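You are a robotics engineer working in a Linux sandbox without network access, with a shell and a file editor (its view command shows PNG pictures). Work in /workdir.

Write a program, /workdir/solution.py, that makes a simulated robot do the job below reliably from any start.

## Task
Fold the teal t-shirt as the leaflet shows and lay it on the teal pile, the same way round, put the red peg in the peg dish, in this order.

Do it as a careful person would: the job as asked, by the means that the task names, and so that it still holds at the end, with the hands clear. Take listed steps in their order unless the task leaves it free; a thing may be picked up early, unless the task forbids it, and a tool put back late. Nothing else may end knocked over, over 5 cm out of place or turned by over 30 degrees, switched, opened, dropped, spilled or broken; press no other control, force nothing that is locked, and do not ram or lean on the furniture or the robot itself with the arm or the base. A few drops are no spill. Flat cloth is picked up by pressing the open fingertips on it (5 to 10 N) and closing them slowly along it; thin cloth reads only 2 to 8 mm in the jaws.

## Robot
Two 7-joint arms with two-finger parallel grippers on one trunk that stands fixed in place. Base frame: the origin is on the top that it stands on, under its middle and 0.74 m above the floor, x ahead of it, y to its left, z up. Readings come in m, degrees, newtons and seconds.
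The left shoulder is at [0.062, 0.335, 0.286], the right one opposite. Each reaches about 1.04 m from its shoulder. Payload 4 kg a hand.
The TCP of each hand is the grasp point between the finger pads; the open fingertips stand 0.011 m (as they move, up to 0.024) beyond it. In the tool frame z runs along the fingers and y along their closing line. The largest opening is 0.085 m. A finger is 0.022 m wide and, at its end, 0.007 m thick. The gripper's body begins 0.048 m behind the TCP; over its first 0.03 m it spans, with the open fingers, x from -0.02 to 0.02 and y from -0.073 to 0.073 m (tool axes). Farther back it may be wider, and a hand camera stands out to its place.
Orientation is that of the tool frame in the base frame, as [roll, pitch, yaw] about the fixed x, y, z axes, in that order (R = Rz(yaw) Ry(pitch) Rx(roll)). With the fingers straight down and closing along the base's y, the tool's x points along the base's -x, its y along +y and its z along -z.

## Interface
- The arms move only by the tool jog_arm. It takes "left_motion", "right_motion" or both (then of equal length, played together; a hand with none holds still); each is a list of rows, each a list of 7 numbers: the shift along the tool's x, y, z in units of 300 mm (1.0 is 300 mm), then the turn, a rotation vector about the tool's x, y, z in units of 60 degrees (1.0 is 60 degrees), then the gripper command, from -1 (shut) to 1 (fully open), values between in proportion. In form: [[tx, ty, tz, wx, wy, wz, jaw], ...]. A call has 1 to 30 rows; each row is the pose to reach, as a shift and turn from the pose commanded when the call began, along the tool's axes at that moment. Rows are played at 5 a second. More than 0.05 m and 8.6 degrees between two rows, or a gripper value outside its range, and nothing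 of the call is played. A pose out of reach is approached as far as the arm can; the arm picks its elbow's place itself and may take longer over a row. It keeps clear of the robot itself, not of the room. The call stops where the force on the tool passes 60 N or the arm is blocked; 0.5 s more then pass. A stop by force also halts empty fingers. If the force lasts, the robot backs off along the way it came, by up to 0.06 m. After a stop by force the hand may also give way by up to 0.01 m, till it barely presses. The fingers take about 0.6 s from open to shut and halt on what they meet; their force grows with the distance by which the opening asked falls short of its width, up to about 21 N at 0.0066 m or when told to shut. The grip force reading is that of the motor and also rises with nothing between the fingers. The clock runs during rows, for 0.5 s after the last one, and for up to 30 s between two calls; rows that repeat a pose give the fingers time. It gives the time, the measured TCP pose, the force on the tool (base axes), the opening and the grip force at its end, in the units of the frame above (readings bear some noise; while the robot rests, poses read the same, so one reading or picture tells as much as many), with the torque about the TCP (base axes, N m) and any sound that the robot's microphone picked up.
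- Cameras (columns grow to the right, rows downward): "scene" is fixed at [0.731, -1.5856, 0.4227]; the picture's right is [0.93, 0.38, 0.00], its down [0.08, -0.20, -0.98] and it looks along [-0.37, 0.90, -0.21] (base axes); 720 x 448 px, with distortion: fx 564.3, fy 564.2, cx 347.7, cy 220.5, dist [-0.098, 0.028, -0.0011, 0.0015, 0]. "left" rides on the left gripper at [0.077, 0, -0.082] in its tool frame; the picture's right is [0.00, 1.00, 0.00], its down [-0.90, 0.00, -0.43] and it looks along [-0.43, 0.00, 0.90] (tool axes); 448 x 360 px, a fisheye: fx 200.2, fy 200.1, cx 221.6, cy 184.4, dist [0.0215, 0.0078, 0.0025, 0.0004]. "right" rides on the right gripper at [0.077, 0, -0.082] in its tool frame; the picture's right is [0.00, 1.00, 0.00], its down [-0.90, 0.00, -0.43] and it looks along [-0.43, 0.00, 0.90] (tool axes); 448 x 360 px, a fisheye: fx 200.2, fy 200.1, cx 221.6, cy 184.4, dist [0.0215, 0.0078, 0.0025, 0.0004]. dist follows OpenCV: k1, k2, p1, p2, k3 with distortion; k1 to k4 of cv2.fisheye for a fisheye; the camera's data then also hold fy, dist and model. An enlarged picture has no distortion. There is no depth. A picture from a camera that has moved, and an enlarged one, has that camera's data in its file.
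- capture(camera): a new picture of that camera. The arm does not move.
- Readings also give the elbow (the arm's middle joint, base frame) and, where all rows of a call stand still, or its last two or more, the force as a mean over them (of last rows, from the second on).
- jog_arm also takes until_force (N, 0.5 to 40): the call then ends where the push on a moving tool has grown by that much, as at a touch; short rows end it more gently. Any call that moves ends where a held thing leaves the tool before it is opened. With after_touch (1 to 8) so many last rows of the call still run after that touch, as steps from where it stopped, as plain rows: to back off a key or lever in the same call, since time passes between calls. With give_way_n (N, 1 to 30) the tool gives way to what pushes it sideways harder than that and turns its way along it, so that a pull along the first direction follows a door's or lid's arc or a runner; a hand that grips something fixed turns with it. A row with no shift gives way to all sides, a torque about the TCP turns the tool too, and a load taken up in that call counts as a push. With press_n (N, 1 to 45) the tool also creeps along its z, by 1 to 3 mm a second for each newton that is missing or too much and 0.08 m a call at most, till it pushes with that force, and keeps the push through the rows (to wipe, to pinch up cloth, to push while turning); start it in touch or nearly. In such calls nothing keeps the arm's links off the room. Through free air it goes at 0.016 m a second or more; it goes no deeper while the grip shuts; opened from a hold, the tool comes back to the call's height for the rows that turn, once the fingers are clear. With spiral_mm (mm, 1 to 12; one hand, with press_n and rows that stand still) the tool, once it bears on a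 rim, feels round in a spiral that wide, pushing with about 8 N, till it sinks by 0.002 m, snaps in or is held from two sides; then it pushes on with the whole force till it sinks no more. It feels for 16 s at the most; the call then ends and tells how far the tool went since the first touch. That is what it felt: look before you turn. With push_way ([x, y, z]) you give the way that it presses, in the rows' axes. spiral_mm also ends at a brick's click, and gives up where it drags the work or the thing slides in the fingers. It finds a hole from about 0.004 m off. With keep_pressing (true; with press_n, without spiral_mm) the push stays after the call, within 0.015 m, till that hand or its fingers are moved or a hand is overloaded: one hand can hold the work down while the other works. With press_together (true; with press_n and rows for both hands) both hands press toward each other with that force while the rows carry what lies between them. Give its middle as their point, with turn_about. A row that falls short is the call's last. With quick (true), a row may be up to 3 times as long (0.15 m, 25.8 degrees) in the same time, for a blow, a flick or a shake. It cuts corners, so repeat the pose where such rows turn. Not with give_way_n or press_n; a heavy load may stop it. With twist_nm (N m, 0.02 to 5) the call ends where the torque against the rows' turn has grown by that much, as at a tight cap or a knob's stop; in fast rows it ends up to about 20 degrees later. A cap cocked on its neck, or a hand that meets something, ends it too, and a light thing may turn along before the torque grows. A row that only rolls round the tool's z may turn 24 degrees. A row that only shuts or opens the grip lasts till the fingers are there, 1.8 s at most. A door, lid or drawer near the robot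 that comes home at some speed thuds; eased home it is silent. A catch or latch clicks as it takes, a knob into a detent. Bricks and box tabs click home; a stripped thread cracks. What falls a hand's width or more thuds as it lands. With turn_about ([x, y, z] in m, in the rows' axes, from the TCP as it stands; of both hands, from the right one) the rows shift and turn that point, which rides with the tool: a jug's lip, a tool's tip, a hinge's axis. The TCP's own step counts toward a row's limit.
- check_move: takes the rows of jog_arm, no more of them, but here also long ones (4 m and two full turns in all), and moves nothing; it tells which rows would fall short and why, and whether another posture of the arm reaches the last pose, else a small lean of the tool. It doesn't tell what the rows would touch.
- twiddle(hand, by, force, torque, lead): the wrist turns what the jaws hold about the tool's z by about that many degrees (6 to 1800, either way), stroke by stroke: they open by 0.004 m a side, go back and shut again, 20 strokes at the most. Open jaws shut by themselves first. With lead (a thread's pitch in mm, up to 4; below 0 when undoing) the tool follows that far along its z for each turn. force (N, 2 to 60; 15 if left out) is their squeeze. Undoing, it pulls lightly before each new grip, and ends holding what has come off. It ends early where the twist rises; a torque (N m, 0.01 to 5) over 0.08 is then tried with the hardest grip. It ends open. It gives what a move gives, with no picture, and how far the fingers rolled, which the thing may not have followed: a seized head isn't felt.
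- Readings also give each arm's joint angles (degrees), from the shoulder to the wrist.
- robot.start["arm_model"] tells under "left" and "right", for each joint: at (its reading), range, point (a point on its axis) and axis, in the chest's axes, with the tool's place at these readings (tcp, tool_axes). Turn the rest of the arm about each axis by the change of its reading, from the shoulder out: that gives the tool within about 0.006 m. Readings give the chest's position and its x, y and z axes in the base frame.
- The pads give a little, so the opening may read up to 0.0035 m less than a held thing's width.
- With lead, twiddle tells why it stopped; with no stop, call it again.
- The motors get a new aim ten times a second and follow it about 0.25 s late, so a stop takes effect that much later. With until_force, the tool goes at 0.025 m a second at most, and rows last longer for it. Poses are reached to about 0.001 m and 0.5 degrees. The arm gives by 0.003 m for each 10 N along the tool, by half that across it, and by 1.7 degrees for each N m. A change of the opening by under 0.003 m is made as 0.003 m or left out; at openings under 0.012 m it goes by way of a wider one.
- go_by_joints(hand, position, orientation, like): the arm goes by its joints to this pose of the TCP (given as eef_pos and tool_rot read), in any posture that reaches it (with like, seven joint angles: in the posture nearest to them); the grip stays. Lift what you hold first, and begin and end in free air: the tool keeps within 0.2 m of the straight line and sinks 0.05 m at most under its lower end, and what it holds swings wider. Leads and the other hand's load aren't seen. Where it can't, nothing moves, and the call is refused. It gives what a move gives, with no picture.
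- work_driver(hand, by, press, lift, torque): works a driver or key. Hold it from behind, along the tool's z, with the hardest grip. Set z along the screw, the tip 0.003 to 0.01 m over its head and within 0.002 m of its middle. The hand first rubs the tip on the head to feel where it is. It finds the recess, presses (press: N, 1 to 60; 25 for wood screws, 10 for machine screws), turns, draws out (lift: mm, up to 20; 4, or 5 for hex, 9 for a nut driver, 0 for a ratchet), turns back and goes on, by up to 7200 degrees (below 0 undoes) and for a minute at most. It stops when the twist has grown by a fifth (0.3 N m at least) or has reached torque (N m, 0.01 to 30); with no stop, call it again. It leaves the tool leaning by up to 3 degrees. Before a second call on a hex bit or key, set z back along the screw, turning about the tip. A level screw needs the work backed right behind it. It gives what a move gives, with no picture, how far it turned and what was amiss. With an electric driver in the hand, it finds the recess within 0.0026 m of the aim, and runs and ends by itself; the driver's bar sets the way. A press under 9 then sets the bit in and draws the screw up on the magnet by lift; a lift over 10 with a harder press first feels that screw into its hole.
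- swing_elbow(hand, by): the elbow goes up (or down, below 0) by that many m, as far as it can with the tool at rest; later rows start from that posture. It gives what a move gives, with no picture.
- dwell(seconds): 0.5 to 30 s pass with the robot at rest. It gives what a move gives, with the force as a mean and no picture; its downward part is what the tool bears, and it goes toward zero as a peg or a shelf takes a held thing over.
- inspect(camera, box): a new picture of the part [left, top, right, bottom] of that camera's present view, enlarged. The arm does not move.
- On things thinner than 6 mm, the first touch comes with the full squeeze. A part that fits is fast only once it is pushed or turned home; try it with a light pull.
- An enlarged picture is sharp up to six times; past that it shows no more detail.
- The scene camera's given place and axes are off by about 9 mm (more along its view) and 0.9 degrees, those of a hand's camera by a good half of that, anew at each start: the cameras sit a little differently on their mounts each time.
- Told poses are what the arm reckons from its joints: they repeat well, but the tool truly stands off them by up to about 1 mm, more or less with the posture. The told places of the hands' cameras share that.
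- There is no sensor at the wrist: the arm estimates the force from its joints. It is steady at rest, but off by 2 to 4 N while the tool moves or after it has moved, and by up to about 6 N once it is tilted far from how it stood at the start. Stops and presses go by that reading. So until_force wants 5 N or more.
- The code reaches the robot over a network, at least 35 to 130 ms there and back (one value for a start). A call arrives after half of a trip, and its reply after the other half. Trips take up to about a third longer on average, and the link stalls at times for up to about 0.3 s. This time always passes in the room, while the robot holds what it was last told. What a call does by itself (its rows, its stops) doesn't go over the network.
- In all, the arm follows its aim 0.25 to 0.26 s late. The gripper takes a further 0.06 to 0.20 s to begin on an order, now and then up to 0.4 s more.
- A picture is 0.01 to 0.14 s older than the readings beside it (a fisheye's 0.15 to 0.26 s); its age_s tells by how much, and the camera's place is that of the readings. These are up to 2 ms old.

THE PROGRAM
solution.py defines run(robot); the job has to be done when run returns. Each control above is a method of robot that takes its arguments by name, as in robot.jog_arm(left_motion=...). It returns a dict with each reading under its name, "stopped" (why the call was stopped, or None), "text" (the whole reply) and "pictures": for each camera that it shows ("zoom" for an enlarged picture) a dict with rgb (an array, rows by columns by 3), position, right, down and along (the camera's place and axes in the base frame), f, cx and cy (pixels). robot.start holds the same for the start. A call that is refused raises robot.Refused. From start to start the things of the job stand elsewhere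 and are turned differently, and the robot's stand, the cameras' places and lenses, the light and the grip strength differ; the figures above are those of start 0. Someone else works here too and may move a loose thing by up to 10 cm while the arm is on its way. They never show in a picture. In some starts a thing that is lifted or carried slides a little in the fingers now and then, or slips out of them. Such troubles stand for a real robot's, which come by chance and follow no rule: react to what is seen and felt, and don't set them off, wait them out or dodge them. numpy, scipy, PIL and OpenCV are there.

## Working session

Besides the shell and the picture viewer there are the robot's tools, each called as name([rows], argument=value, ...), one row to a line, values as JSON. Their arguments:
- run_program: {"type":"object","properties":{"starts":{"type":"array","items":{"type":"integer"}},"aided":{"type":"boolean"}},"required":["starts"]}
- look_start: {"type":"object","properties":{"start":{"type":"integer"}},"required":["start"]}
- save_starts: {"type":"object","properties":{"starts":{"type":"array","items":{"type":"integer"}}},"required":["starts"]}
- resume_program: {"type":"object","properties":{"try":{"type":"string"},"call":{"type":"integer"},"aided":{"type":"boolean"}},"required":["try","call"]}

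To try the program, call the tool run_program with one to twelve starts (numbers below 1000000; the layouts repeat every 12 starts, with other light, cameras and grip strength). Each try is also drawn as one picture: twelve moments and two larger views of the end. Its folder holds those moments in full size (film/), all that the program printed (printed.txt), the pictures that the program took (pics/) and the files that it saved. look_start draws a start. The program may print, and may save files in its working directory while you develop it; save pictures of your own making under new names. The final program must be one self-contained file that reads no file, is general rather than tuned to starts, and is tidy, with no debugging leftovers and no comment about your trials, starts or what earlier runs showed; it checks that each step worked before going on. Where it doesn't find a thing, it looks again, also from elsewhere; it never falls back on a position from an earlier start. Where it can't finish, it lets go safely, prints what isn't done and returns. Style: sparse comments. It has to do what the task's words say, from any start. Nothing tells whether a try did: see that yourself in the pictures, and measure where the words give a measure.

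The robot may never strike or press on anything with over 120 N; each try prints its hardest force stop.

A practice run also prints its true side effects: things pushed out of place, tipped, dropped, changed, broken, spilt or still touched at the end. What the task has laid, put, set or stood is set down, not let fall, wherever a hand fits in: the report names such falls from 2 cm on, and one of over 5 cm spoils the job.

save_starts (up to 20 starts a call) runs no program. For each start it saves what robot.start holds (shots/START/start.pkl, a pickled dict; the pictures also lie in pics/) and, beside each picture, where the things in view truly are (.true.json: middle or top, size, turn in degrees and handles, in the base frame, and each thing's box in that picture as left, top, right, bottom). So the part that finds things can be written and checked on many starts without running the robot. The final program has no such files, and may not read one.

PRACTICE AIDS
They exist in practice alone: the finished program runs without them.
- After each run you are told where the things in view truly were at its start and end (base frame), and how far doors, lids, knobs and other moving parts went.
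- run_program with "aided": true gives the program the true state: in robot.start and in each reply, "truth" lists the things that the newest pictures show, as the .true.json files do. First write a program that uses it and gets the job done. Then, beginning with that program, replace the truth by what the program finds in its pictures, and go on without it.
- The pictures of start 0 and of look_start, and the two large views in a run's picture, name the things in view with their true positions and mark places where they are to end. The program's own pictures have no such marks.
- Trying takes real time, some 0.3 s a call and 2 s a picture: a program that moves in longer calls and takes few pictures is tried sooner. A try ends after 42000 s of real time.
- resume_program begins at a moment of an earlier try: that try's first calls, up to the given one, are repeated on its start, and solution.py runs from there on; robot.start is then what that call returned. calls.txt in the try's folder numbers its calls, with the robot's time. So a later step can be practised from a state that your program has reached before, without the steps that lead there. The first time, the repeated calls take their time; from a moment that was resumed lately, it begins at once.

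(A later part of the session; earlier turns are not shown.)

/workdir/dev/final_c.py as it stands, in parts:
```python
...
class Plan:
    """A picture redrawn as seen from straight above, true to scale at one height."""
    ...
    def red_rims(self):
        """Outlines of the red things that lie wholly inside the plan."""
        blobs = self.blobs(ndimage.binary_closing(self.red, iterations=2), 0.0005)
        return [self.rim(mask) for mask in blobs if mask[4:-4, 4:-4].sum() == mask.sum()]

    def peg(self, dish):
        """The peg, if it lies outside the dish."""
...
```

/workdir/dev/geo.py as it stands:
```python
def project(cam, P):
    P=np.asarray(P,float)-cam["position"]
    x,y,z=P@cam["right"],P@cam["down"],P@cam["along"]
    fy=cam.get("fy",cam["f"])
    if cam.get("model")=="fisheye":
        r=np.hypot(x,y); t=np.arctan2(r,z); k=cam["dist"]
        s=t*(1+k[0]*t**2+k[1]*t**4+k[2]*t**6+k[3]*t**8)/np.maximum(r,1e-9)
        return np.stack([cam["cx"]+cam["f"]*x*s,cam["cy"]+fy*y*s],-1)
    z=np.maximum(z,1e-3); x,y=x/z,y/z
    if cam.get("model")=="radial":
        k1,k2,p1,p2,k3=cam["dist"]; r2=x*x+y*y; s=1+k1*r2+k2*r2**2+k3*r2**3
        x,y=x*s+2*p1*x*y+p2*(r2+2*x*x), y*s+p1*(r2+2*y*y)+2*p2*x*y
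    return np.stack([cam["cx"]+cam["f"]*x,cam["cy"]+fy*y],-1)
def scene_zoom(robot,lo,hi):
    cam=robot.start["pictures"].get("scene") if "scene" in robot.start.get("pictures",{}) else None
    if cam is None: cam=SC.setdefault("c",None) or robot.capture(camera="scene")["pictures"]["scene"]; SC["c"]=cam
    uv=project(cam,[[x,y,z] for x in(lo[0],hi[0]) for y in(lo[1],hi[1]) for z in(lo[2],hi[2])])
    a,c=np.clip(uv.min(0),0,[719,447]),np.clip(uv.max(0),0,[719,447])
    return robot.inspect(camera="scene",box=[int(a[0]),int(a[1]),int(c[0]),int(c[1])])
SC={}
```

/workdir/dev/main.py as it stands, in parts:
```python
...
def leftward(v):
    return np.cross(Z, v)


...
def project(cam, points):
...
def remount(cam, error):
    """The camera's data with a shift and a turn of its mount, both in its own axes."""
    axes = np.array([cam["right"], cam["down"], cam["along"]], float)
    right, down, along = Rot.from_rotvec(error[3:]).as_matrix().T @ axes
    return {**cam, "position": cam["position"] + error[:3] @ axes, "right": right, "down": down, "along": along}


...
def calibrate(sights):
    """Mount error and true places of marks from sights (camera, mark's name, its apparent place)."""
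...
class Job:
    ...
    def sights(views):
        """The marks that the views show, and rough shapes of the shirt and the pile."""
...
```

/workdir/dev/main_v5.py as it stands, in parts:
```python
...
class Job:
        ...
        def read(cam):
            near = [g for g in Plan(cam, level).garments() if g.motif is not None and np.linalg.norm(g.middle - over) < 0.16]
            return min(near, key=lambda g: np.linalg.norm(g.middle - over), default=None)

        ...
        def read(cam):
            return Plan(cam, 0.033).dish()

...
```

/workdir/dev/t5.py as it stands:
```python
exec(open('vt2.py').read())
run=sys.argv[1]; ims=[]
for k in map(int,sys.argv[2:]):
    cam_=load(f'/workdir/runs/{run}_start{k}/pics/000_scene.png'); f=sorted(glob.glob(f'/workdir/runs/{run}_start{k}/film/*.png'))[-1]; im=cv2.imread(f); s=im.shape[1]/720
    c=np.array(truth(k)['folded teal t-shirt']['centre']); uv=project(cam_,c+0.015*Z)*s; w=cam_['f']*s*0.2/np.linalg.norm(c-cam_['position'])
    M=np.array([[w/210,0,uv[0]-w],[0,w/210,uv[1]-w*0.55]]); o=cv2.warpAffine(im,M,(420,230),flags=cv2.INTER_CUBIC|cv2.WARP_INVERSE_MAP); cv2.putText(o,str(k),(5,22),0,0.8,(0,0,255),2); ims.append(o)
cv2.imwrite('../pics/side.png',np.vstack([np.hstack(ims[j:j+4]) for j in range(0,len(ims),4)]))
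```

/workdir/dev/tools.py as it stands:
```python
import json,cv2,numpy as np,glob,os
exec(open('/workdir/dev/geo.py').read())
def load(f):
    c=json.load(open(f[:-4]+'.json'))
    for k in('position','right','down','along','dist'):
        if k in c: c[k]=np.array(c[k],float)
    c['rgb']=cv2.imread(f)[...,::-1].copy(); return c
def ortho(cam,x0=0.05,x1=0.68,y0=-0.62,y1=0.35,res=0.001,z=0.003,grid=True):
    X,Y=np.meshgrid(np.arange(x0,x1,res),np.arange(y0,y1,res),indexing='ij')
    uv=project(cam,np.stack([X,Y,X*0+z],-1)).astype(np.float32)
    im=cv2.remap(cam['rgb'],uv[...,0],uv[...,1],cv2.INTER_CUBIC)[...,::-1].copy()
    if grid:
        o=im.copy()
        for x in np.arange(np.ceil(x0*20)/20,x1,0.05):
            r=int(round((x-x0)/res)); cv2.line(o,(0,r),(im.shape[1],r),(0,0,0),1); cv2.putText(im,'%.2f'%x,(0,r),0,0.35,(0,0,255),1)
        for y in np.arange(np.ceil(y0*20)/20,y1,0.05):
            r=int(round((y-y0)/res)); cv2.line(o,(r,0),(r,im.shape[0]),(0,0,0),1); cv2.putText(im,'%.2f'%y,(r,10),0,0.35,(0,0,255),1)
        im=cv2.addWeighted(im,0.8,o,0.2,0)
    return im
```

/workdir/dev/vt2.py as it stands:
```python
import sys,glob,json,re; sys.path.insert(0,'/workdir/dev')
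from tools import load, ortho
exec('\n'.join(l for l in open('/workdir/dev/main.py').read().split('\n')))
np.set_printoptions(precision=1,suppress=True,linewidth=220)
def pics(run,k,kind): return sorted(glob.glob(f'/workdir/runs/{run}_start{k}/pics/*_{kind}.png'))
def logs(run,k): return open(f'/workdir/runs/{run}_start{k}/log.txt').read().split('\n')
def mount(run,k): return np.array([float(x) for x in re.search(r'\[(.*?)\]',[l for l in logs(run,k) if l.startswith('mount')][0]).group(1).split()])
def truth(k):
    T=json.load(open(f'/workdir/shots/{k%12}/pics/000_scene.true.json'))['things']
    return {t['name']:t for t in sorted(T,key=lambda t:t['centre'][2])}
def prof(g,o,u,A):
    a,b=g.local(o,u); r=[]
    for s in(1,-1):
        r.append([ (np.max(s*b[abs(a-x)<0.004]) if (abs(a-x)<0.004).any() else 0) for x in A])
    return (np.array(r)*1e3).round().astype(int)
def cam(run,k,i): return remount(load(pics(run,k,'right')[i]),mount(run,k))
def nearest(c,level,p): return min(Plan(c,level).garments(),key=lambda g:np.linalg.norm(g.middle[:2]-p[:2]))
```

```bash
cd /workdir; ls runs/017_start55 runs/017_start55/pics; cat runs/017_start55/printed.txt; sed -n 55,120p runs/017_start55/calls.txt | cut -c1-260
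```

```text
runs/017_start55:
calls.txt
film
film.png
pics
printed.txt
solution.py

runs/017_start55/pics:
000_left.json
000_left.png
000_right.json
000_right.png
000_scene.json
000_scene.png
004_right.json
004_right.png
008_right.json
008_right.png
010_right.json
010_right.png
013_right.json
013_right.png
015_right.json
015_right.png
018_right.json
018_right.png
028_right.json
028_right.png
031_right.json
031_right.png
042_right.json
042_right.png
046_right.json
046_right.png
050_right.json
050_right.png
057_right.json
057_right.png
070_right.json
070_right.png
072_right.json
072_right.png
074_right.json
074_right.png
077_right.json
077_right.png
081_right.json
081_right.png
084_right.json
084_right.png
086_right.json
086_right.png
089_right.json
089_right.png
093_right.json
093_right.png
096_right.json
096_right.png
098_right.json
098_right.png
100_right.json
100_right.png
105_right.json
105_right.png
107_right.json
107_right.png
109_right.json
109_right.png
112_right.json
112_right.png
116_right.json
116_right.png
118_right.json
118_right.png
121_right.json
121_right.png
123_right.json
123_right.png
128_right.json
128_right.png
130_right.json
130_right.png
132_right.json
132_right.png
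134_right.json
134_right.png
139_right.json
139_right.png
Not done: putting the peg in the dish (could not get the peg into the dish).
55 112.7 s capture
56 113.9 s jog_arm
57 113.9 s capture
58 118.0 s jog_arm
59 118.0 s capture
60 119.4 s jog_arm
61 120.6 s jog_arm
62 124.1 s jog_arm
63 124.2 s capture
64 125.8 s jog_arm
65 125.9 s capture
66 127.2 s jog_arm
67 127.2 s capture
68 131.3 s jog_arm
69 131.4 s capture
70 132.7 s jog_arm
71 133.7 s jog_arm
72 137.3 s jog_arm
73 137.4 s capture
74 139.0 s jog_arm
75 139.1 s capture
76 140.3 s jog_arm
77 140.4 s capture
78 144.4 s jog_arm
79 144.5 s capture
80 145.9 s jog_arm
81 147.0 s jog_arm
82 150.6 s jog_arm
83 150.7 s capture
84 152.4 s jog_arm
85 152.4 s capture
86 153.7 s jog_arm
87 153.8 s capture
88 157.9 s jog_arm
89 157.9 s capture
90 159.3 s jog_arm
91 160.3 s jog_arm
92 163.8 s jog_arm
93 163.9 s capture
94 165.6 s jog_arm
95 165.7 s capture
96 167.0 s jog_arm
97 167.1 s capture
98 171.2 s jog_arm
99 171.2 s capture
100 172.6 s jog_arm
101 173.8 s jog_arm
102 177.3 s jog_arm
103 177.4 s capture
104 179.1 s jog_arm
105 179.2 s capture
106 180.5 s jog_arm
107 180.5 s capture
108 184.7 s jog_arm
109 184.7 s capture
110 186.1 s jog_arm
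111 187.1 s jog_arm
112 190.6 s jog_arm
113 190.7 s capture
114 192.0 s jog_arm
115 192.7 s jog_arm
```

View /workdir/runs/017_start55/film.png

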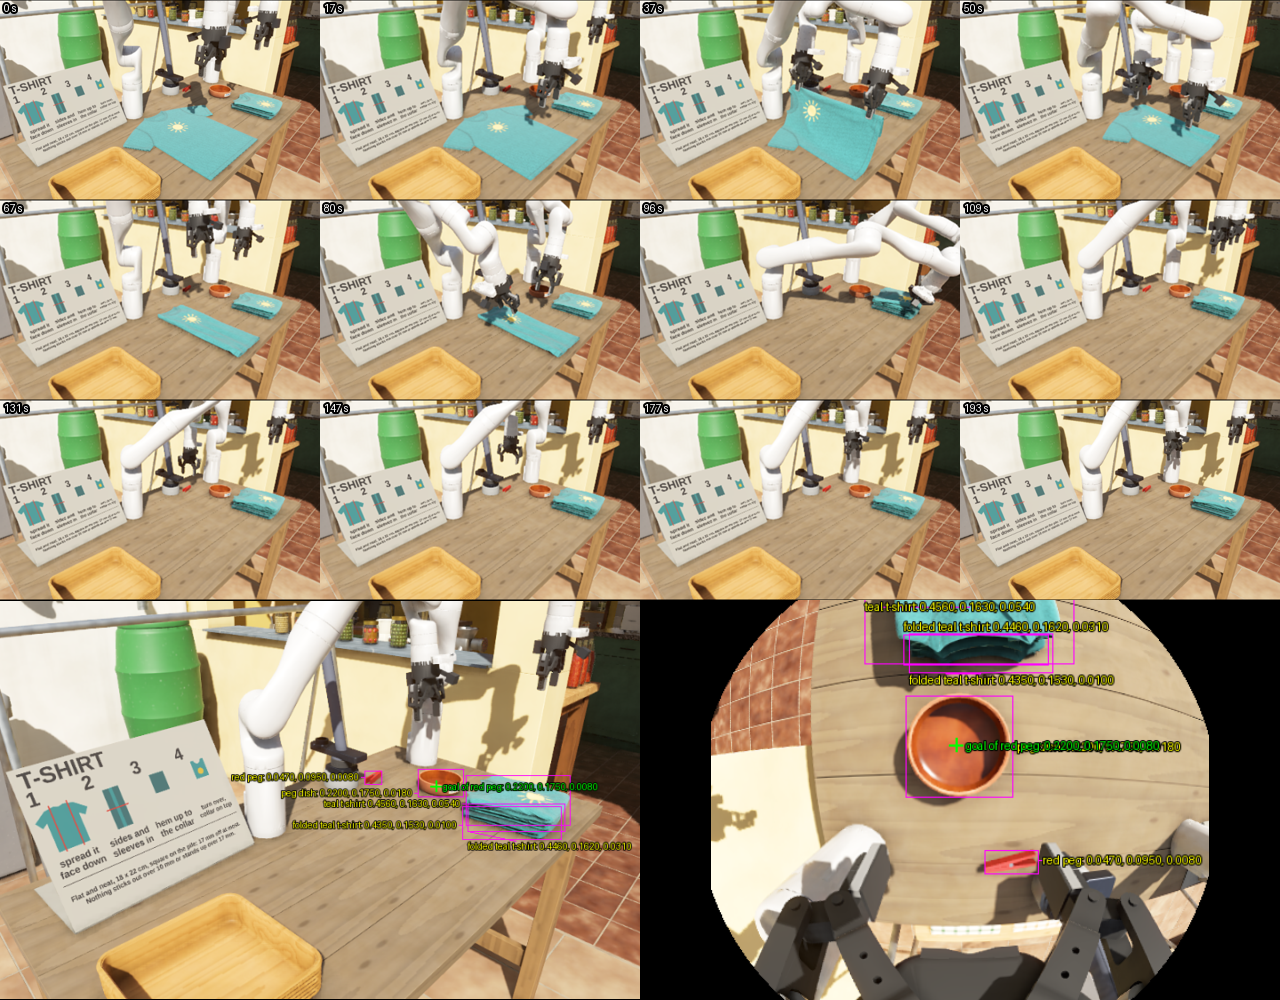

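```bash
cd /workdir; python3 - <<'E'
from PIL import Image
n=[72,74,77,81]
ims=[Image.open(f'runs/017_start55/pics/{i:03d}_right.png').convert('RGB').resize((672,540)) for i in n]
W=Image.new('RGB',(1344,1080))
for k,im in enumerate(ims): W.paste(im,((k%2)*672,(k//2)*540))
W.save('dev/pics/p55.png')
E
ls dev; cat runs/017_start55/pics/077_right.json | head -60
```

```text
build.sh
dry.py
e1.py
e2.py
e3.py
e4.py
fake.py
final_a.py
final_b.py
final_c.py
fit.npy
geo.py
hooks.py
kin.py
lg.py
lib0.py
lib1.py
log.txt
m.py
main.py
main_013.py
main_v5.py
mk.sh
mont.py
pick.py
t1.py
t2.py
t3.py
t4.py
t5.py
t6.py
t7.py
t8.py
tools.py
v5.py
v6.py
v7.py
v8.py
vis.py
vt.py
vt2.py
w.py
{"position": [0.0324, 0.1716, 0.1972], "right": [0.9786, 0.2057, -0.0009], "down": [0.1853, -0.8794, 0.4387], "along": [0.0895, -0.4294, -0.8986], "f": 200.2, "cx": 221.6, "cy": 184.4, "fy": 200.1, "dist": [0.0215, 0.0078, 0.0025, 0.0004], "model": "fisheye", "age_s": 0.235}Traceback (most recent call last):
  File "<stdin>", line 6, in <module>
    fp = builtins.open(filename, "w+b")
FileNotFoundError: [Errno 2] No such file or directory: 'dev/pics/p55.png'
```

View /workdir/dev/pics/p55.png

```text
The path /workdir/dev/pics/p55.png does not exist. Please provide a valid path.
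```

```bash
cd /workdir; ls; python3 - <<'E'
from PIL import Image
n=[72,74,77,81]
ims=[Image.open(f'runs/017_start55/pics/{i:03d}_right.png').convert('RGB').resize((672,540)) for i in n]
W=Image.new('RGB',(1344,1080))
for k,im in enumerate(ims): W.paste(im,((k%2)*672,(k//2)*540))
W.save('pics/p55.png')
E
```

```text
dev
pics
runs
shots
solution.py
start0
```

View /workdir/pics/p55.png

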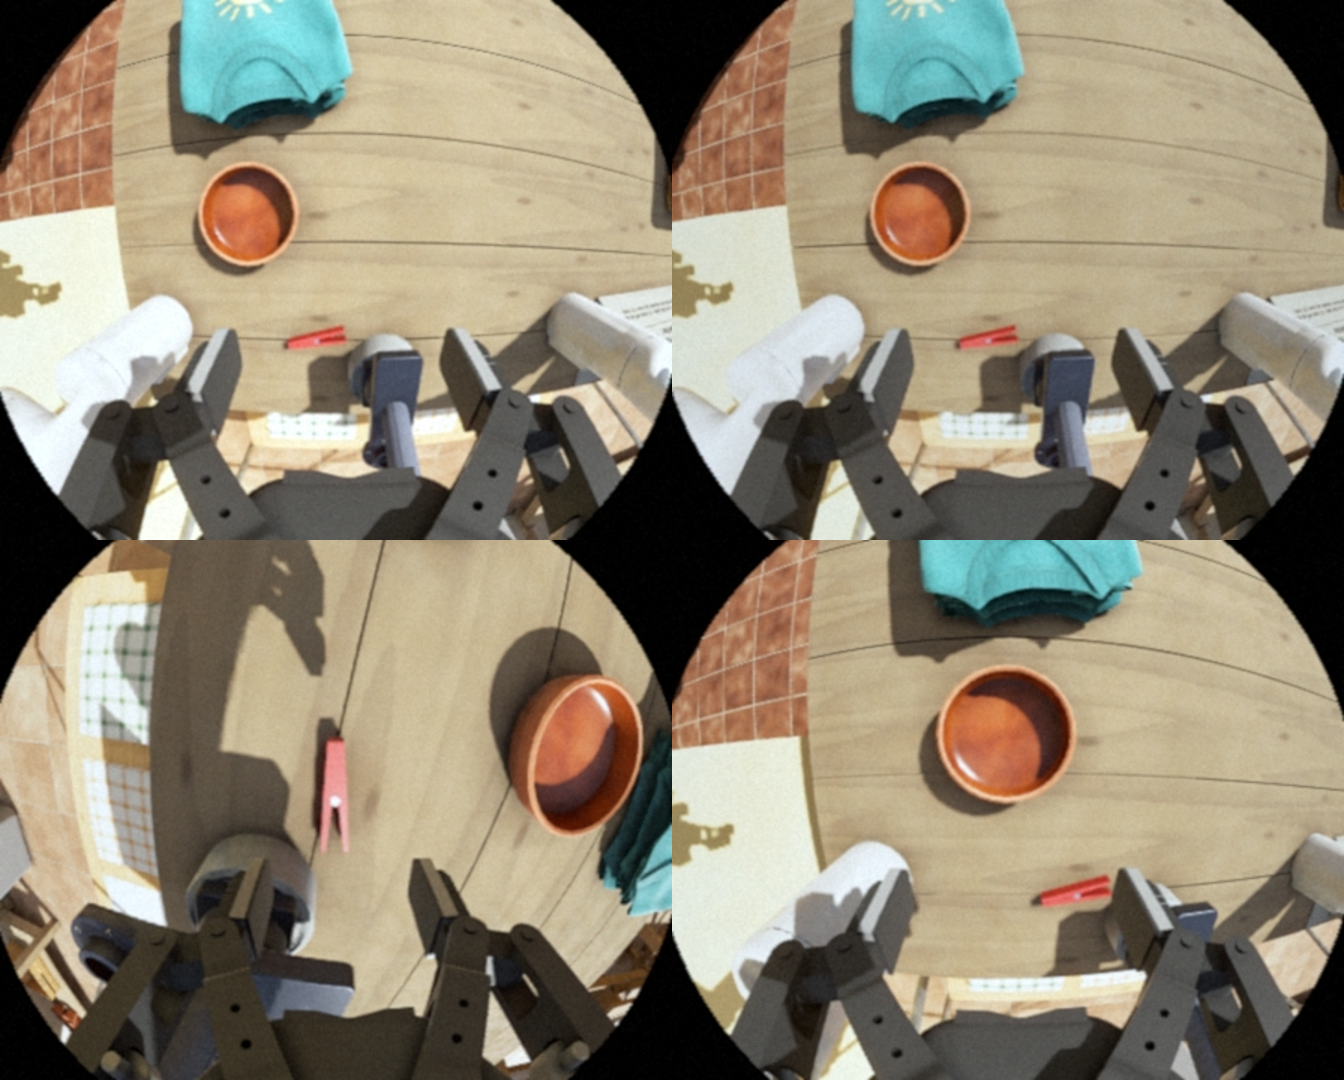

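```bash
cd /workdir/dev; cat t4.py | head -40; cat > t9.py <<'E'
import sys, json, numpy as np, cv2
sys.path.insert(0,'/workdir')
import importlib.util
from PIL import Image
spec=importlib.util.spec_from_file_location('s','/workdir/dev/final_c.py'); s=importlib.util.module_from_spec(spec); spec.loader.exec_module(s)
def load(p):
    c=json.load(open(p+'.json')); c={k:(np.array(v) if isinstance(v,list) else v) for k,v in c.items()}
    c['rgb']=np.array(Image.open(p+'.png').convert('RGB')); return c
c=load('/workdir/runs/017_start55/pics/077_right')
m=np.array([0.047,0.095,0])
P=s.Plan(c,0.012,(m-0.1,m+0.1))
print(P.peg(np.array([0.22,0.175,0])), P.red.sum(), len(P.red_rims()))
print(c['rgb'][140:200:6,224], c['rgb'][140:200:12,245])
E
python3 t9.py
```

```text
exec(open('vt2.py').read())
run=sys.argv[1]
A=np.arange(-0.09,0.101,0.021); ims=[]
for k in map(int,sys.argv[2:]):
    F=pics(run,k,'right'); views=[load(f) for f in F[1:5]]
    m,marks=calibrate(Job.sights(views)[0])
    T=truth(k); p=T['folded teal t-shirt']; c=np.array([*p['centre'][:2],0]); a=np.radians(p['yaw']-90); d=np.array([np.cos(a),np.sin(a),0])
    g0=nearest(remount(load(F[10]),m),marks['pile'][2],c); P0=prof(g0,c,d,A); a0,b0=g0.local(c,d)
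    cm=remount(load(F[13]),m); g=nearest(cm,0.058,c); P=prof(g,c,d,A); a_,b_=g.local(c,d)
    print(k,'L',P[0].min(),P[0].max(),'R',P[1].min(),P[1].max(),'W',(P[0]+P[1]).min(),(P[0]+P[1]).max(),'ends',round(a_.min()*1e3),round(a_.max()*1e3),'len',round(np.ptp(a_)*1e3),
      '| pile L',P0[0].max(),'R',P0[1].max(),'ends',round(a0.min()*1e3),round(a0.max()*1e3), '| turn %.1f'%(heading(g.shape(d,(0.25,0.8)).along)-heading(d)))
    u,v=np.meshgrid(np.linspace(0.15,-0.15,420),np.linspace(0.15,-0.15,420),indexing='ij')
    px=project(cm,c+u[...,None]*d+v[...,None]*leftward(d)+0.06*Z).astype(np.float32)
    im=cv2.remap(np.ascontiguousarray(cm['rgb']),px[...,0],px[...,1],cv2.INTER_CUBIC)[...,::-1].copy()
    q=np.c_[(0.15-b0)/0.3*420,(0.15-a0)/0.3*420].round().astype(np.int32); cv2.polylines(im,[q],True,(0,0,255),1); cv2.putText(im,str(k),(5,22),0,0.8,(0,0,255),2); ims.append(im)
cv2.imwrite('../pics/top.png',np.vstack([np.hstack(ims[j:j+4]) for j in range(0,len(ims),4)]))
None 698 1
[[236 145 142]
 [235 146 146]
 [236 151 148]
 [238 156 154]
 [238 161 159]
 [234 187 189]
 [243 235 240]
 [ 60  23  20]
 [ 62  27  22]
 [118  93  74]] [[187 171 137]
 [187 166 131]
 [187 164 130]
 [165 141 111]
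 [187 167 137]]
```

```bash
cd /workdir/dev; cat ../runs/017_start*/printed.txt; python3 t4.py 017 $(seq 48 59); python3 t5.py 017 $(seq 48 59); cat vt2.py; cat build.sh
```

```text
Not done: putting the peg in the dish (could not get the peg into the dish).
48 L 82 100 R 87 96 W 170 196 ends -111 115 len 226 | pile L 90 R 92 ends -106 112 | turn -1.2
49 L 87 94 R 88 91 W 178 184 ends -117 113 len 230 | pile L 91 R 93 ends -109 112 | turn -0.9
50 L 86 112 R 86 94 W 172 206 ends -108 116 len 224 | pile L 93 R 91 ends -107 112 | turn -3.0
51 L 86 92 R 87 94 W 173 185 ends -113 114 len 227 | pile L 92 R 93 ends -108 112 | turn -0.2
52 L 82 86 R 80 103 W 164 186 ends -114 111 len 224 | pile L 91 R 92 ends -108 111 | turn 4.5
53 L 86 90 R 86 91 W 174 181 ends -114 113 len 227 | pile L 91 R 92 ends -106 112 | turn 0.6
54 L 79 101 R 79 91 W 158 192 ends -112 109 len 221 | pile L 90 R 92 ends -107 110 | turn -1.5
55 L 85 96 R 87 100 W 172 196 ends -108 118 len 225 | pile L 93 R 92 ends -108 112 | turn 1.3
56 L 82 91 R 83 98 W 165 188 ends -110 115 len 226 | pile L 91 R 93 ends -108 113 | turn 1.6
57 L 84 92 R 82 89 W 167 181 ends -113 112 len 226 | pile L 92 R 90 ends -107 112 | turn 0.3
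58 L 86 91 R 84 88 W 172 179 ends -112 112 len 224 | pile L 91 R 91 ends -108 112 | turn 1.0
59 L 88 91 R 88 93 W 176 184 ends -110 116 len 226 | pile L 91 R 91 ends -105 112 | turn 0.5
import sys,glob,json,re; sys.path.insert(0,'/workdir/dev')
from tools import load, ortho
exec('\n'.join(l for l in open('/workdir/dev/main.py').read().split('\n')))
np.set_printoptions(precision=1,suppress=True,linewidth=220)
def pics(run,k,kind): return sorted(glob.glob(f'/workdir/runs/{run}_start{k}/pics/*_{kind}.png'))
def logs(run,k): return open(f'/workdir/runs/{run}_start{k}/log.txt').read().split('\n')
def mount(run,k): return np.array([float(x) for x in re.search(r'\[(.*?)\]',[l for l in logs(run,k) if l.startswith('mount')][0]).group(1).split()])
def truth(k):
    T=json.load(open(f'/workdir/shots/{k%12}/pics/000_scene.true.json'))['things']
    return {t['name']:t for t in sorted(T,key=lambda t:t['centre'][2])}
def prof(g,o,u,A):
    a,b=g.local(o,u); r=[]
    for s in(1,-1):
        r.append([ (np.max(s*b[abs(a-x)<0.004]) if (abs(a-x)<0.004).any() else 0) for x in A])
    return (np.array(r)*1e3).round().astype(int)
def cam(run,k,i): return remount(load(pics(run,k,'right')[i]),mount(run,k))
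def nearest(c,level,p): return min(Plan(c,level).garments(),key=lambda g:np.linalg.norm(g.middle[:2]-p[:2]))
#!/bin/bash
# build.sh final | build.sh variants.py
cd /workdir
if [ "$1" = final ]; then grep -v '#X$' dev/main.py > solution.py; else cat dev/main.py dev/hooks.py "$1" > solution.py; fi
python3 -c "compile(open('solution.py').read(),'s','exec')"
```

View /workdir/pics/top.png

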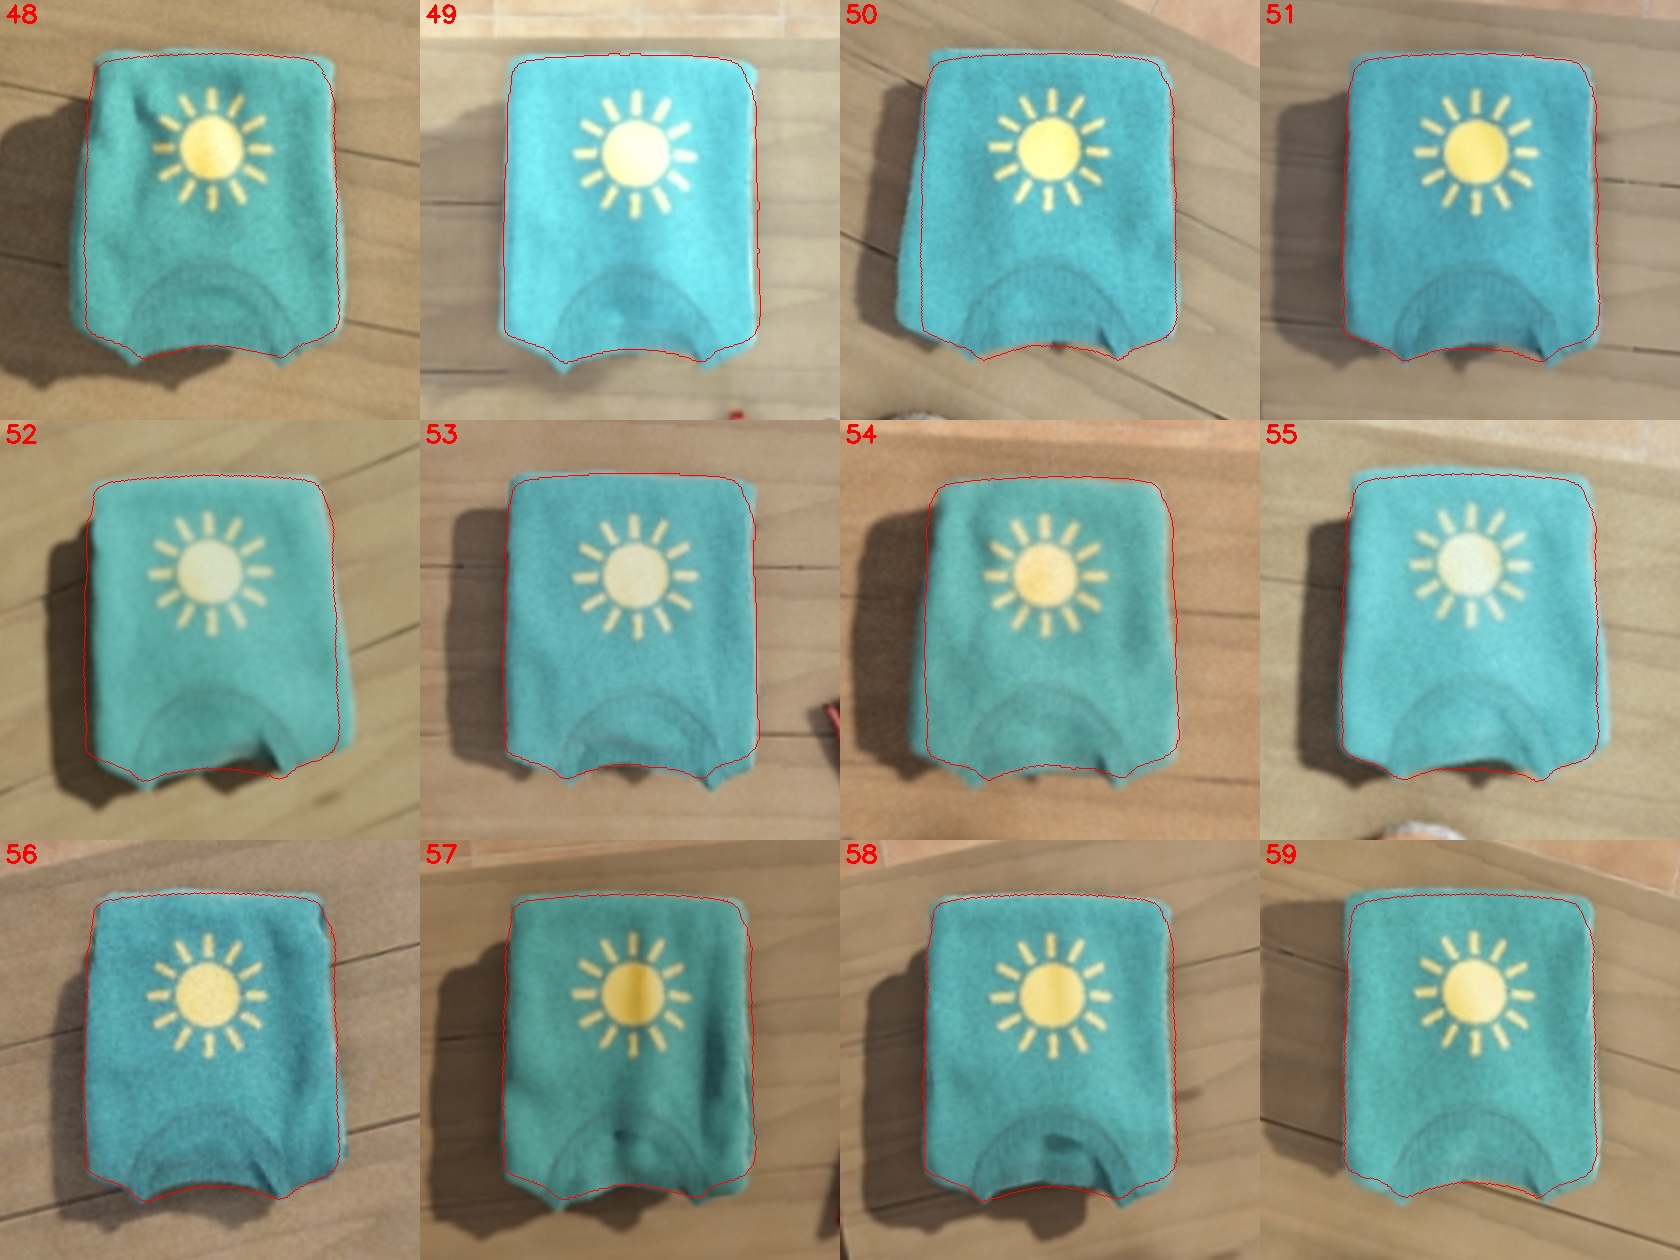

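View /workdir/pics/side.png

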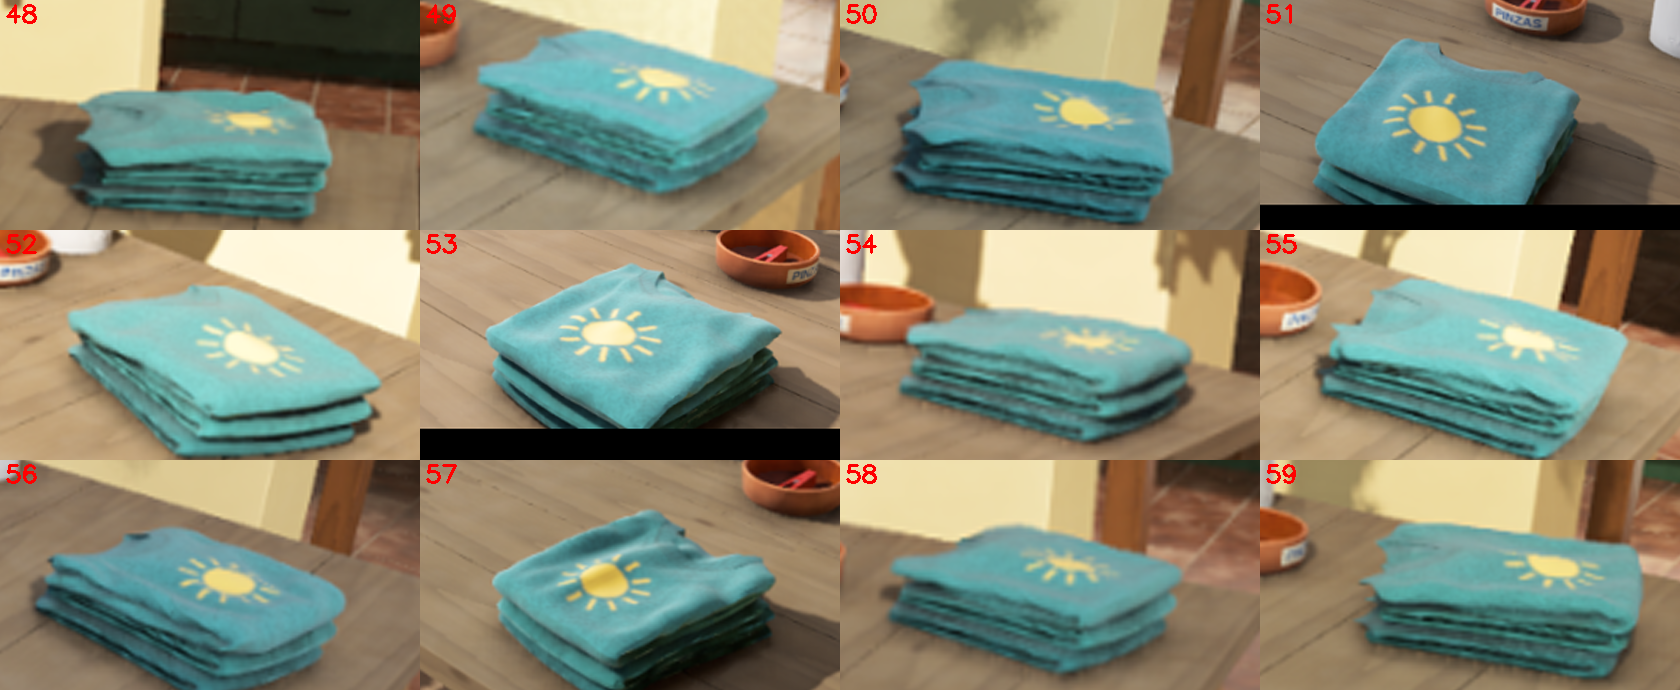

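```bash
cd /workdir/dev; ls ../runs | cut -d_ -f1 | uniq -c | tr '\n' ' '; cat > t9.py <<'E'
exec(open('vt2.py').read())
import os
def measures(rgb):
    r,g,b=np.moveaxis(rgb,-1,0)
    return (r-g)/(r+g+20),(r+b-2*g)/(r+g+b+20)
rows=[]
for run,ks in (('014',range(24,36)),('016',range(36,48)),('017',range(48,60))):
  for k in ks:
    F=pics(run,k,'right'); views=[load(f) for f in F[1:5]]
    m,marks=calibrate(Job.sights(views)[0])
    T=truth(k); p=T['red peg']; c=np.array([*p['centre'][:2],0]); a=np.radians(p['yaw']); d=np.array([np.cos(a),np.sin(a),0])
    out=[]
    for i in (15,16):
        cm=remount(load(F[i]),m)
        P=Plan(cm,0.012,(c-0.07,c+0.07))
        px=project(cm,P.points+0.012*Z).astype(np.float32)
        rgb=cv2.GaussianBlur(cv2.remap(np.ascontiguousarray(cm['rgb']),px[...,0],px[...,1],cv2.INTER_LINEAR).astype(np.float32),(0,0),1.0)
        m1,m2=measures(rgb)
        u,v=(P.points-c)@d,(P.points-c)@leftward(d)
        on=(abs(u)<0.03)&(abs(v)<0.005); off=(abs(u)<0.05)&(abs(v)>0.02)&(abs(v)<0.035)
        out.append('on m1 %.2f %.2f m2 %.2f %.2f | off m1 %.2f m2 %.3f %.3f'%(*np.percentile(m1[on],[25,50]),*np.percentile(m2[on],[25,50]),np.percentile(m1[off],90),*np.percentile(m2[off],[50,90])))
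    print(k,'  ||  '.join(out))
E
python3 t9.py
```

```text
      1 002       1 003       1 004       1 005       3 006      12 007       3 008      12 009      12 010      12 011      12 013      12 014      12 015      12 016      12 017 24 on m1 0.35 0.39 m2 0.27 0.30 | off m1 0.07 m2 -0.015 -0.008  ||  on m1 0.35 0.41 m2 0.27 0.33 | off m1 0.08 m2 -0.014 -0.008
25 on m1 0.32 0.36 m2 0.23 0.27 | off m1 0.12 m2 0.001 0.036  ||  on m1 0.37 0.41 m2 0.28 0.32 | off m1 0.12 m2 0.002 0.040
26 on m1 0.42 0.45 m2 0.32 0.35 | off m1 0.09 m2 -0.018 -0.011  ||  on m1 0.45 0.49 m2 0.35 0.39 | off m1 0.09 m2 -0.018 -0.013
27 on m1 0.40 0.43 m2 0.31 0.33 | off m1 0.09 m2 -0.013 0.004  ||  on m1 0.38 0.45 m2 0.30 0.35 | off m1 0.09 m2 -0.015 -0.006
28 on m1 0.40 0.42 m2 0.31 0.33 | off m1 0.06 m2 -0.023 -0.013  ||  on m1 0.39 0.44 m2 0.30 0.35 | off m1 0.06 m2 -0.026 -0.018
29 on m1 0.27 0.31 m2 0.19 0.22 | off m1 0.08 m2 -0.027 -0.016  ||  on m1 0.39 0.42 m2 0.30 0.33 | off m1 0.08 m2 -0.028 -0.024
30 on m1 0.37 0.40 m2 0.27 0.30 | off m1 0.09 m2 -0.021 -0.012  ||  on m1 0.33 0.39 m2 0.24 0.29 | off m1 0.09 m2 -0.021 -0.014
31 on m1 0.37 0.39 m2 0.28 0.31 | off m1 0.08 m2 0.001 0.017  ||  on m1 0.16 0.24 m2 0.09 0.17 | off m1 0.08 m2 0.002 0.022
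32 on m1 0.34 0.37 m2 0.25 0.28 | off m1 0.09 m2 -0.007 -0.003  ||  on m1 0.36 0.41 m2 0.26 0.32 | off m1 0.09 m2 -0.008 -0.005
33 on m1 0.37 0.41 m2 0.27 0.30 | off m1 0.13 m2 0.004 0.015  ||  on m1 0.44 0.49 m2 0.35 0.39 | off m1 0.13 m2 0.002 0.012
34 on m1 0.32 0.35 m2 0.24 0.26 | off m1 0.10 m2 -0.013 0.014  ||  on m1 0.35 0.41 m2 0.26 0.31 | off m1 0.10 m2 -0.021 0.012
35 on m1 0.39 0.44 m2 0.29 0.34 | off m1 0.09 m2 -0.021 -0.009  ||  on m1 0.42 0.47 m2 0.33 0.37 | off m1 0.10 m2 -0.020 -0.014
36 on m1 0.35 0.39 m2 0.26 0.29 | off m1 0.08 m2 -0.026 0.001  ||  on m1 0.36 0.41 m2 0.27 0.31 | off m1 0.08 m2 -0.026 -0.000
37 on m1 0.39 0.43 m2 0.30 0.33 | off m1 0.10 m2 -0.000 0.011  ||  on m1 0.45 0.48 m2 0.35 0.39 | off m1 0.10 m2 -0.000 0.006
38 on m1 0.38 0.40 m2 0.29 0.31 | off m1 0.12 m2 0.009 0.021  ||  on m1 0.42 0.46 m2 0.33 0.36 | off m1 0.12 m2 0.009 0.015
39 on m1 0.38 0.42 m2 0.28 0.33 | off m1 0.10 m2 -0.017 0.011  ||  on m1 0.39 0.45 m2 0.30 0.35 | off m1 0.09 m2 -0.017 -0.004
40 on m1 0.39 0.42 m2 0.29 0.33 | off m1 0.09 m2 -0.016 -0.007  ||  on m1 0.42 0.47 m2 0.32 0.37 | off m1 0.09 m2 -0.017 -0.011
41 on m1 0.33 0.36 m2 0.26 0.28 | off m1 0.09 m2 -0.002 0.019  ||  on m1 0.31 0.40 m2 0.24 0.31 | off m1 0.09 m2 -0.001 0.015
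42 on m1 0.32 0.35 m2 0.24 0.26 | off m1 0.07 m2 -0.019 -0.006  ||  on m1 0.31 0.35 m2 0.23 0.27 | off m1 0.08 m2 -0.019 -0.007
43 on m1 0.39 0.44 m2 0.31 0.35 | off m1 0.09 m2 -0.006 0.009  ||  on m1 0.14 0.24 m2 0.07 0.17 | off m1 0.09 m2 0.001 0.018
44 on m1 0.35 0.40 m2 0.26 0.31 | off m1 0.07 m2 -0.018 -0.009  ||  on m1 0.33 0.43 m2 0.23 0.34 | off m1 0.08 m2 -0.018 -0.010
45 on m1 0.24 0.27 m2 0.17 0.20 | off m1 0.07 m2 -0.006 0.002  ||  on m1 0.27 0.34 m2 0.21 0.26 | off m1 0.07 m2 -0.007 -0.001
46 on m1 0.34 0.39 m2 0.24 0.28 | off m1 0.13 m2 -0.006 0.017  ||  on m1 0.43 0.46 m2 0.32 0.35 | off m1 0.12 m2 -0.007 0.002
47 on m1 0.36 0.40 m2 0.28 0.31 | off m1 0.08 m2 -0.016 -0.004  ||  on m1 0.37 0.43 m2 0.29 0.34 | off m1 0.08 m2 -0.016 -0.009
48 on m1 0.40 0.43 m2 0.29 0.33 | off m1 0.09 m2 -0.025 -0.007  ||  on m1 0.41 0.45 m2 0.31 0.35 | off m1 0.09 m2 -0.025 -0.016
49 on m1 0.21 0.25 m2 0.16 0.19 | off m1 0.05 m2 -0.021 -0.009  ||  on m1 0.25 0.33 m2 0.19 0.25 | off m1 0.05 m2 -0.023 -0.006
50 on m1 0.36 0.39 m2 0.28 0.31 | off m1 0.06 m2 -0.021 -0.014  ||  on m1 0.37 0.44 m2 0.29 0.35 | off m1 0.06 m2 -0.020 -0.016
51 on m1 0.34 0.38 m2 0.27 0.30 | off m1 0.07 m2 -0.009 0.007  ||  on m1 0.30 0.39 m2 0.25 0.31 | off m1 0.07 m2 -0.010 0.001
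52 on m1 0.29 0.31 m2 0.19 0.22 | off m1 0.07 m2 -0.035 -0.029  ||  on m1 0.30 0.35 m2 0.20 0.25 | off m1 0.08 m2 -0.037 -0.033
53 on m1 0.25 0.27 m2 0.18 0.20 | off m1 0.09 m2 -0.005 0.014  ||  on m1 0.31 0.34 m2 0.24 0.26 | off m1 0.09 m2 -0.004 0.004
54 on m1 0.36 0.39 m2 0.26 0.29 | off m1 0.12 m2 0.002 0.009  ||  on m1 0.31 0.36 m2 0.22 0.26 | off m1 0.12 m2 0.002 0.008
55 on m1 0.33 0.35 m2 0.24 0.26 | off m1 0.07 m2 -0.027 -0.013  ||  on m1 0.14 0.18 m2 0.08 0.13 | off m1 0.07 m2 -0.027 -0.014
56 on m1 0.38 0.40 m2 0.30 0.32 | off m1 0.08 m2 -0.005 0.003  ||  on m1 0.41 0.45 m2 0.32 0.36 | off m1 0.09 m2 -0.007 0.001
57 on m1 0.32 0.38 m2 0.22 0.28 | off m1 0.10 m2 -0.012 -0.003  ||  on m1 0.40 0.46 m2 0.31 0.36 | off m1 0.11 m2 -0.013 -0.007
58 on m1 0.39 0.44 m2 0.30 0.34 | off m1 0.10 m2 -0.011 0.002  ||  on m1 0.43 0.48 m2 0.34 0.38 | off m1 0.10 m2 -0.011 -0.005
59 on m1 0.33 0.39 m2 0.24 0.29 | off m1 0.10 m2 -0.018 0.011  ||  on m1 0.34 0.41 m2 0.25 0.31 | off m1 0.10 m2 -0.019 0.008
```

```bash
cd /workdir/dev; diff <(grep -v '#X$' main.py) final_c.py && echo main=final_c; grep -c '#X$' main.py; grep -n '#X$' main.py | cut -c1-170; cat tools.py | head -30; ls ../shots | wc -l; nproc; ls ../runs/016_start36/pics/*_right.png | wc -l
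```

```text
main=final_c
23
132:    if cam.get("model") != "fisheye": return np.stack([cam["cx"] + cam["f"] * x / z, cam["cy"] + cam["f"] * y / z], -1)  #X
261:        log("spill", [int(((gap > g) & (gap < 0.04) & (self.teal > 0.1)).sum()) for g in (0.005, 0.01, 0.015, 0.02)])  #X
321:            short(self, {h: p[:30][-1] for h, p in paths.items()})  #X
368:        note(self, "shut")  #X
397:        keep_truth(reply)  #X
437:                log("mount", self.mount, marks, self.pile)  #X
466:            log("shirt", shape, reaches)  #X
467:            log("TRUTH S", [t for t in G.get("truth") or [] if t["name"] == "teal t-shirt"])  #X
516:            note(arms, "up")  #X
519:            note(arms, "low")  #X
533:        log("strip", strip, self.pile)  #X
547:            note(arms, "up")  #X
582:                log("pile shift", shift)  #X
597:        note(arms, "lay2")  #X
612:            note(arms, "pat")  #X
619:        note(self.arms, "S3", pile.neck + pile.along * 0.1 - [0.14, 0.13, 0], pile.neck + pile.along * 0.1 + [0.14, 0.13, 0.09], True)  #X
622:        log("overhang", abs(b).max() - pile.width / 2, a.max() - pile.length, -neck)  #X
641:        log("grip score", score)  #X
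652:        log("peg", peg, seen)  #X
657:            note(arms, "peg shut")  #X
670:        log("dish", dish, "slide", slide)  #X
679:        note(arms, "peg down")  #X
710:    variant(robot, job)  #X
import json,cv2,numpy as np,glob,os
exec(open('/workdir/dev/geo.py').read())
def load(f):
    c=json.load(open(f[:-4]+'.json'))
    for k in('position','right','down','along','dist'):
        if k in c: c[k]=np.array(c[k],float)
    c['rgb']=cv2.imread(f)[...,::-1].copy(); return c
def ortho(cam,x0=0.05,x1=0.68,y0=-0.62,y1=0.35,res=0.001,z=0.003,grid=True):
    X,Y=np.meshgrid(np.arange(x0,x1,res),np.arange(y0,y1,res),indexing='ij')
    uv=project(cam,np.stack([X,Y,X*0+z],-1)).astype(np.float32)
    im=cv2.remap(cam['rgb'],uv[...,0],uv[...,1],cv2.INTER_CUBIC)[...,::-1].copy()
    if grid:
        o=im.copy()
        for x in np.arange(np.ceil(x0*20)/20,x1,0.05):
            r=int(round((x-x0)/res)); cv2.line(o,(0,r),(im.shape[1],r),(0,0,0),1); cv2.putText(im,'%.2f'%x,(0,r),0,0.35,(0,0,255),1)
        for y in np.arange(np.ceil(y0*20)/20,y1,0.05):
            r=int(round((y-y0)/res)); cv2.line(o,(r,0),(r,im.shape[0]),(0,0,0),1); cv2.putText(im,'%.2f'%y,(r,10),0,0.35,(0,0,255),1)
        im=cv2.addWeighted(im,0.8,o,0.2,0)
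    return im
24
2
20
```

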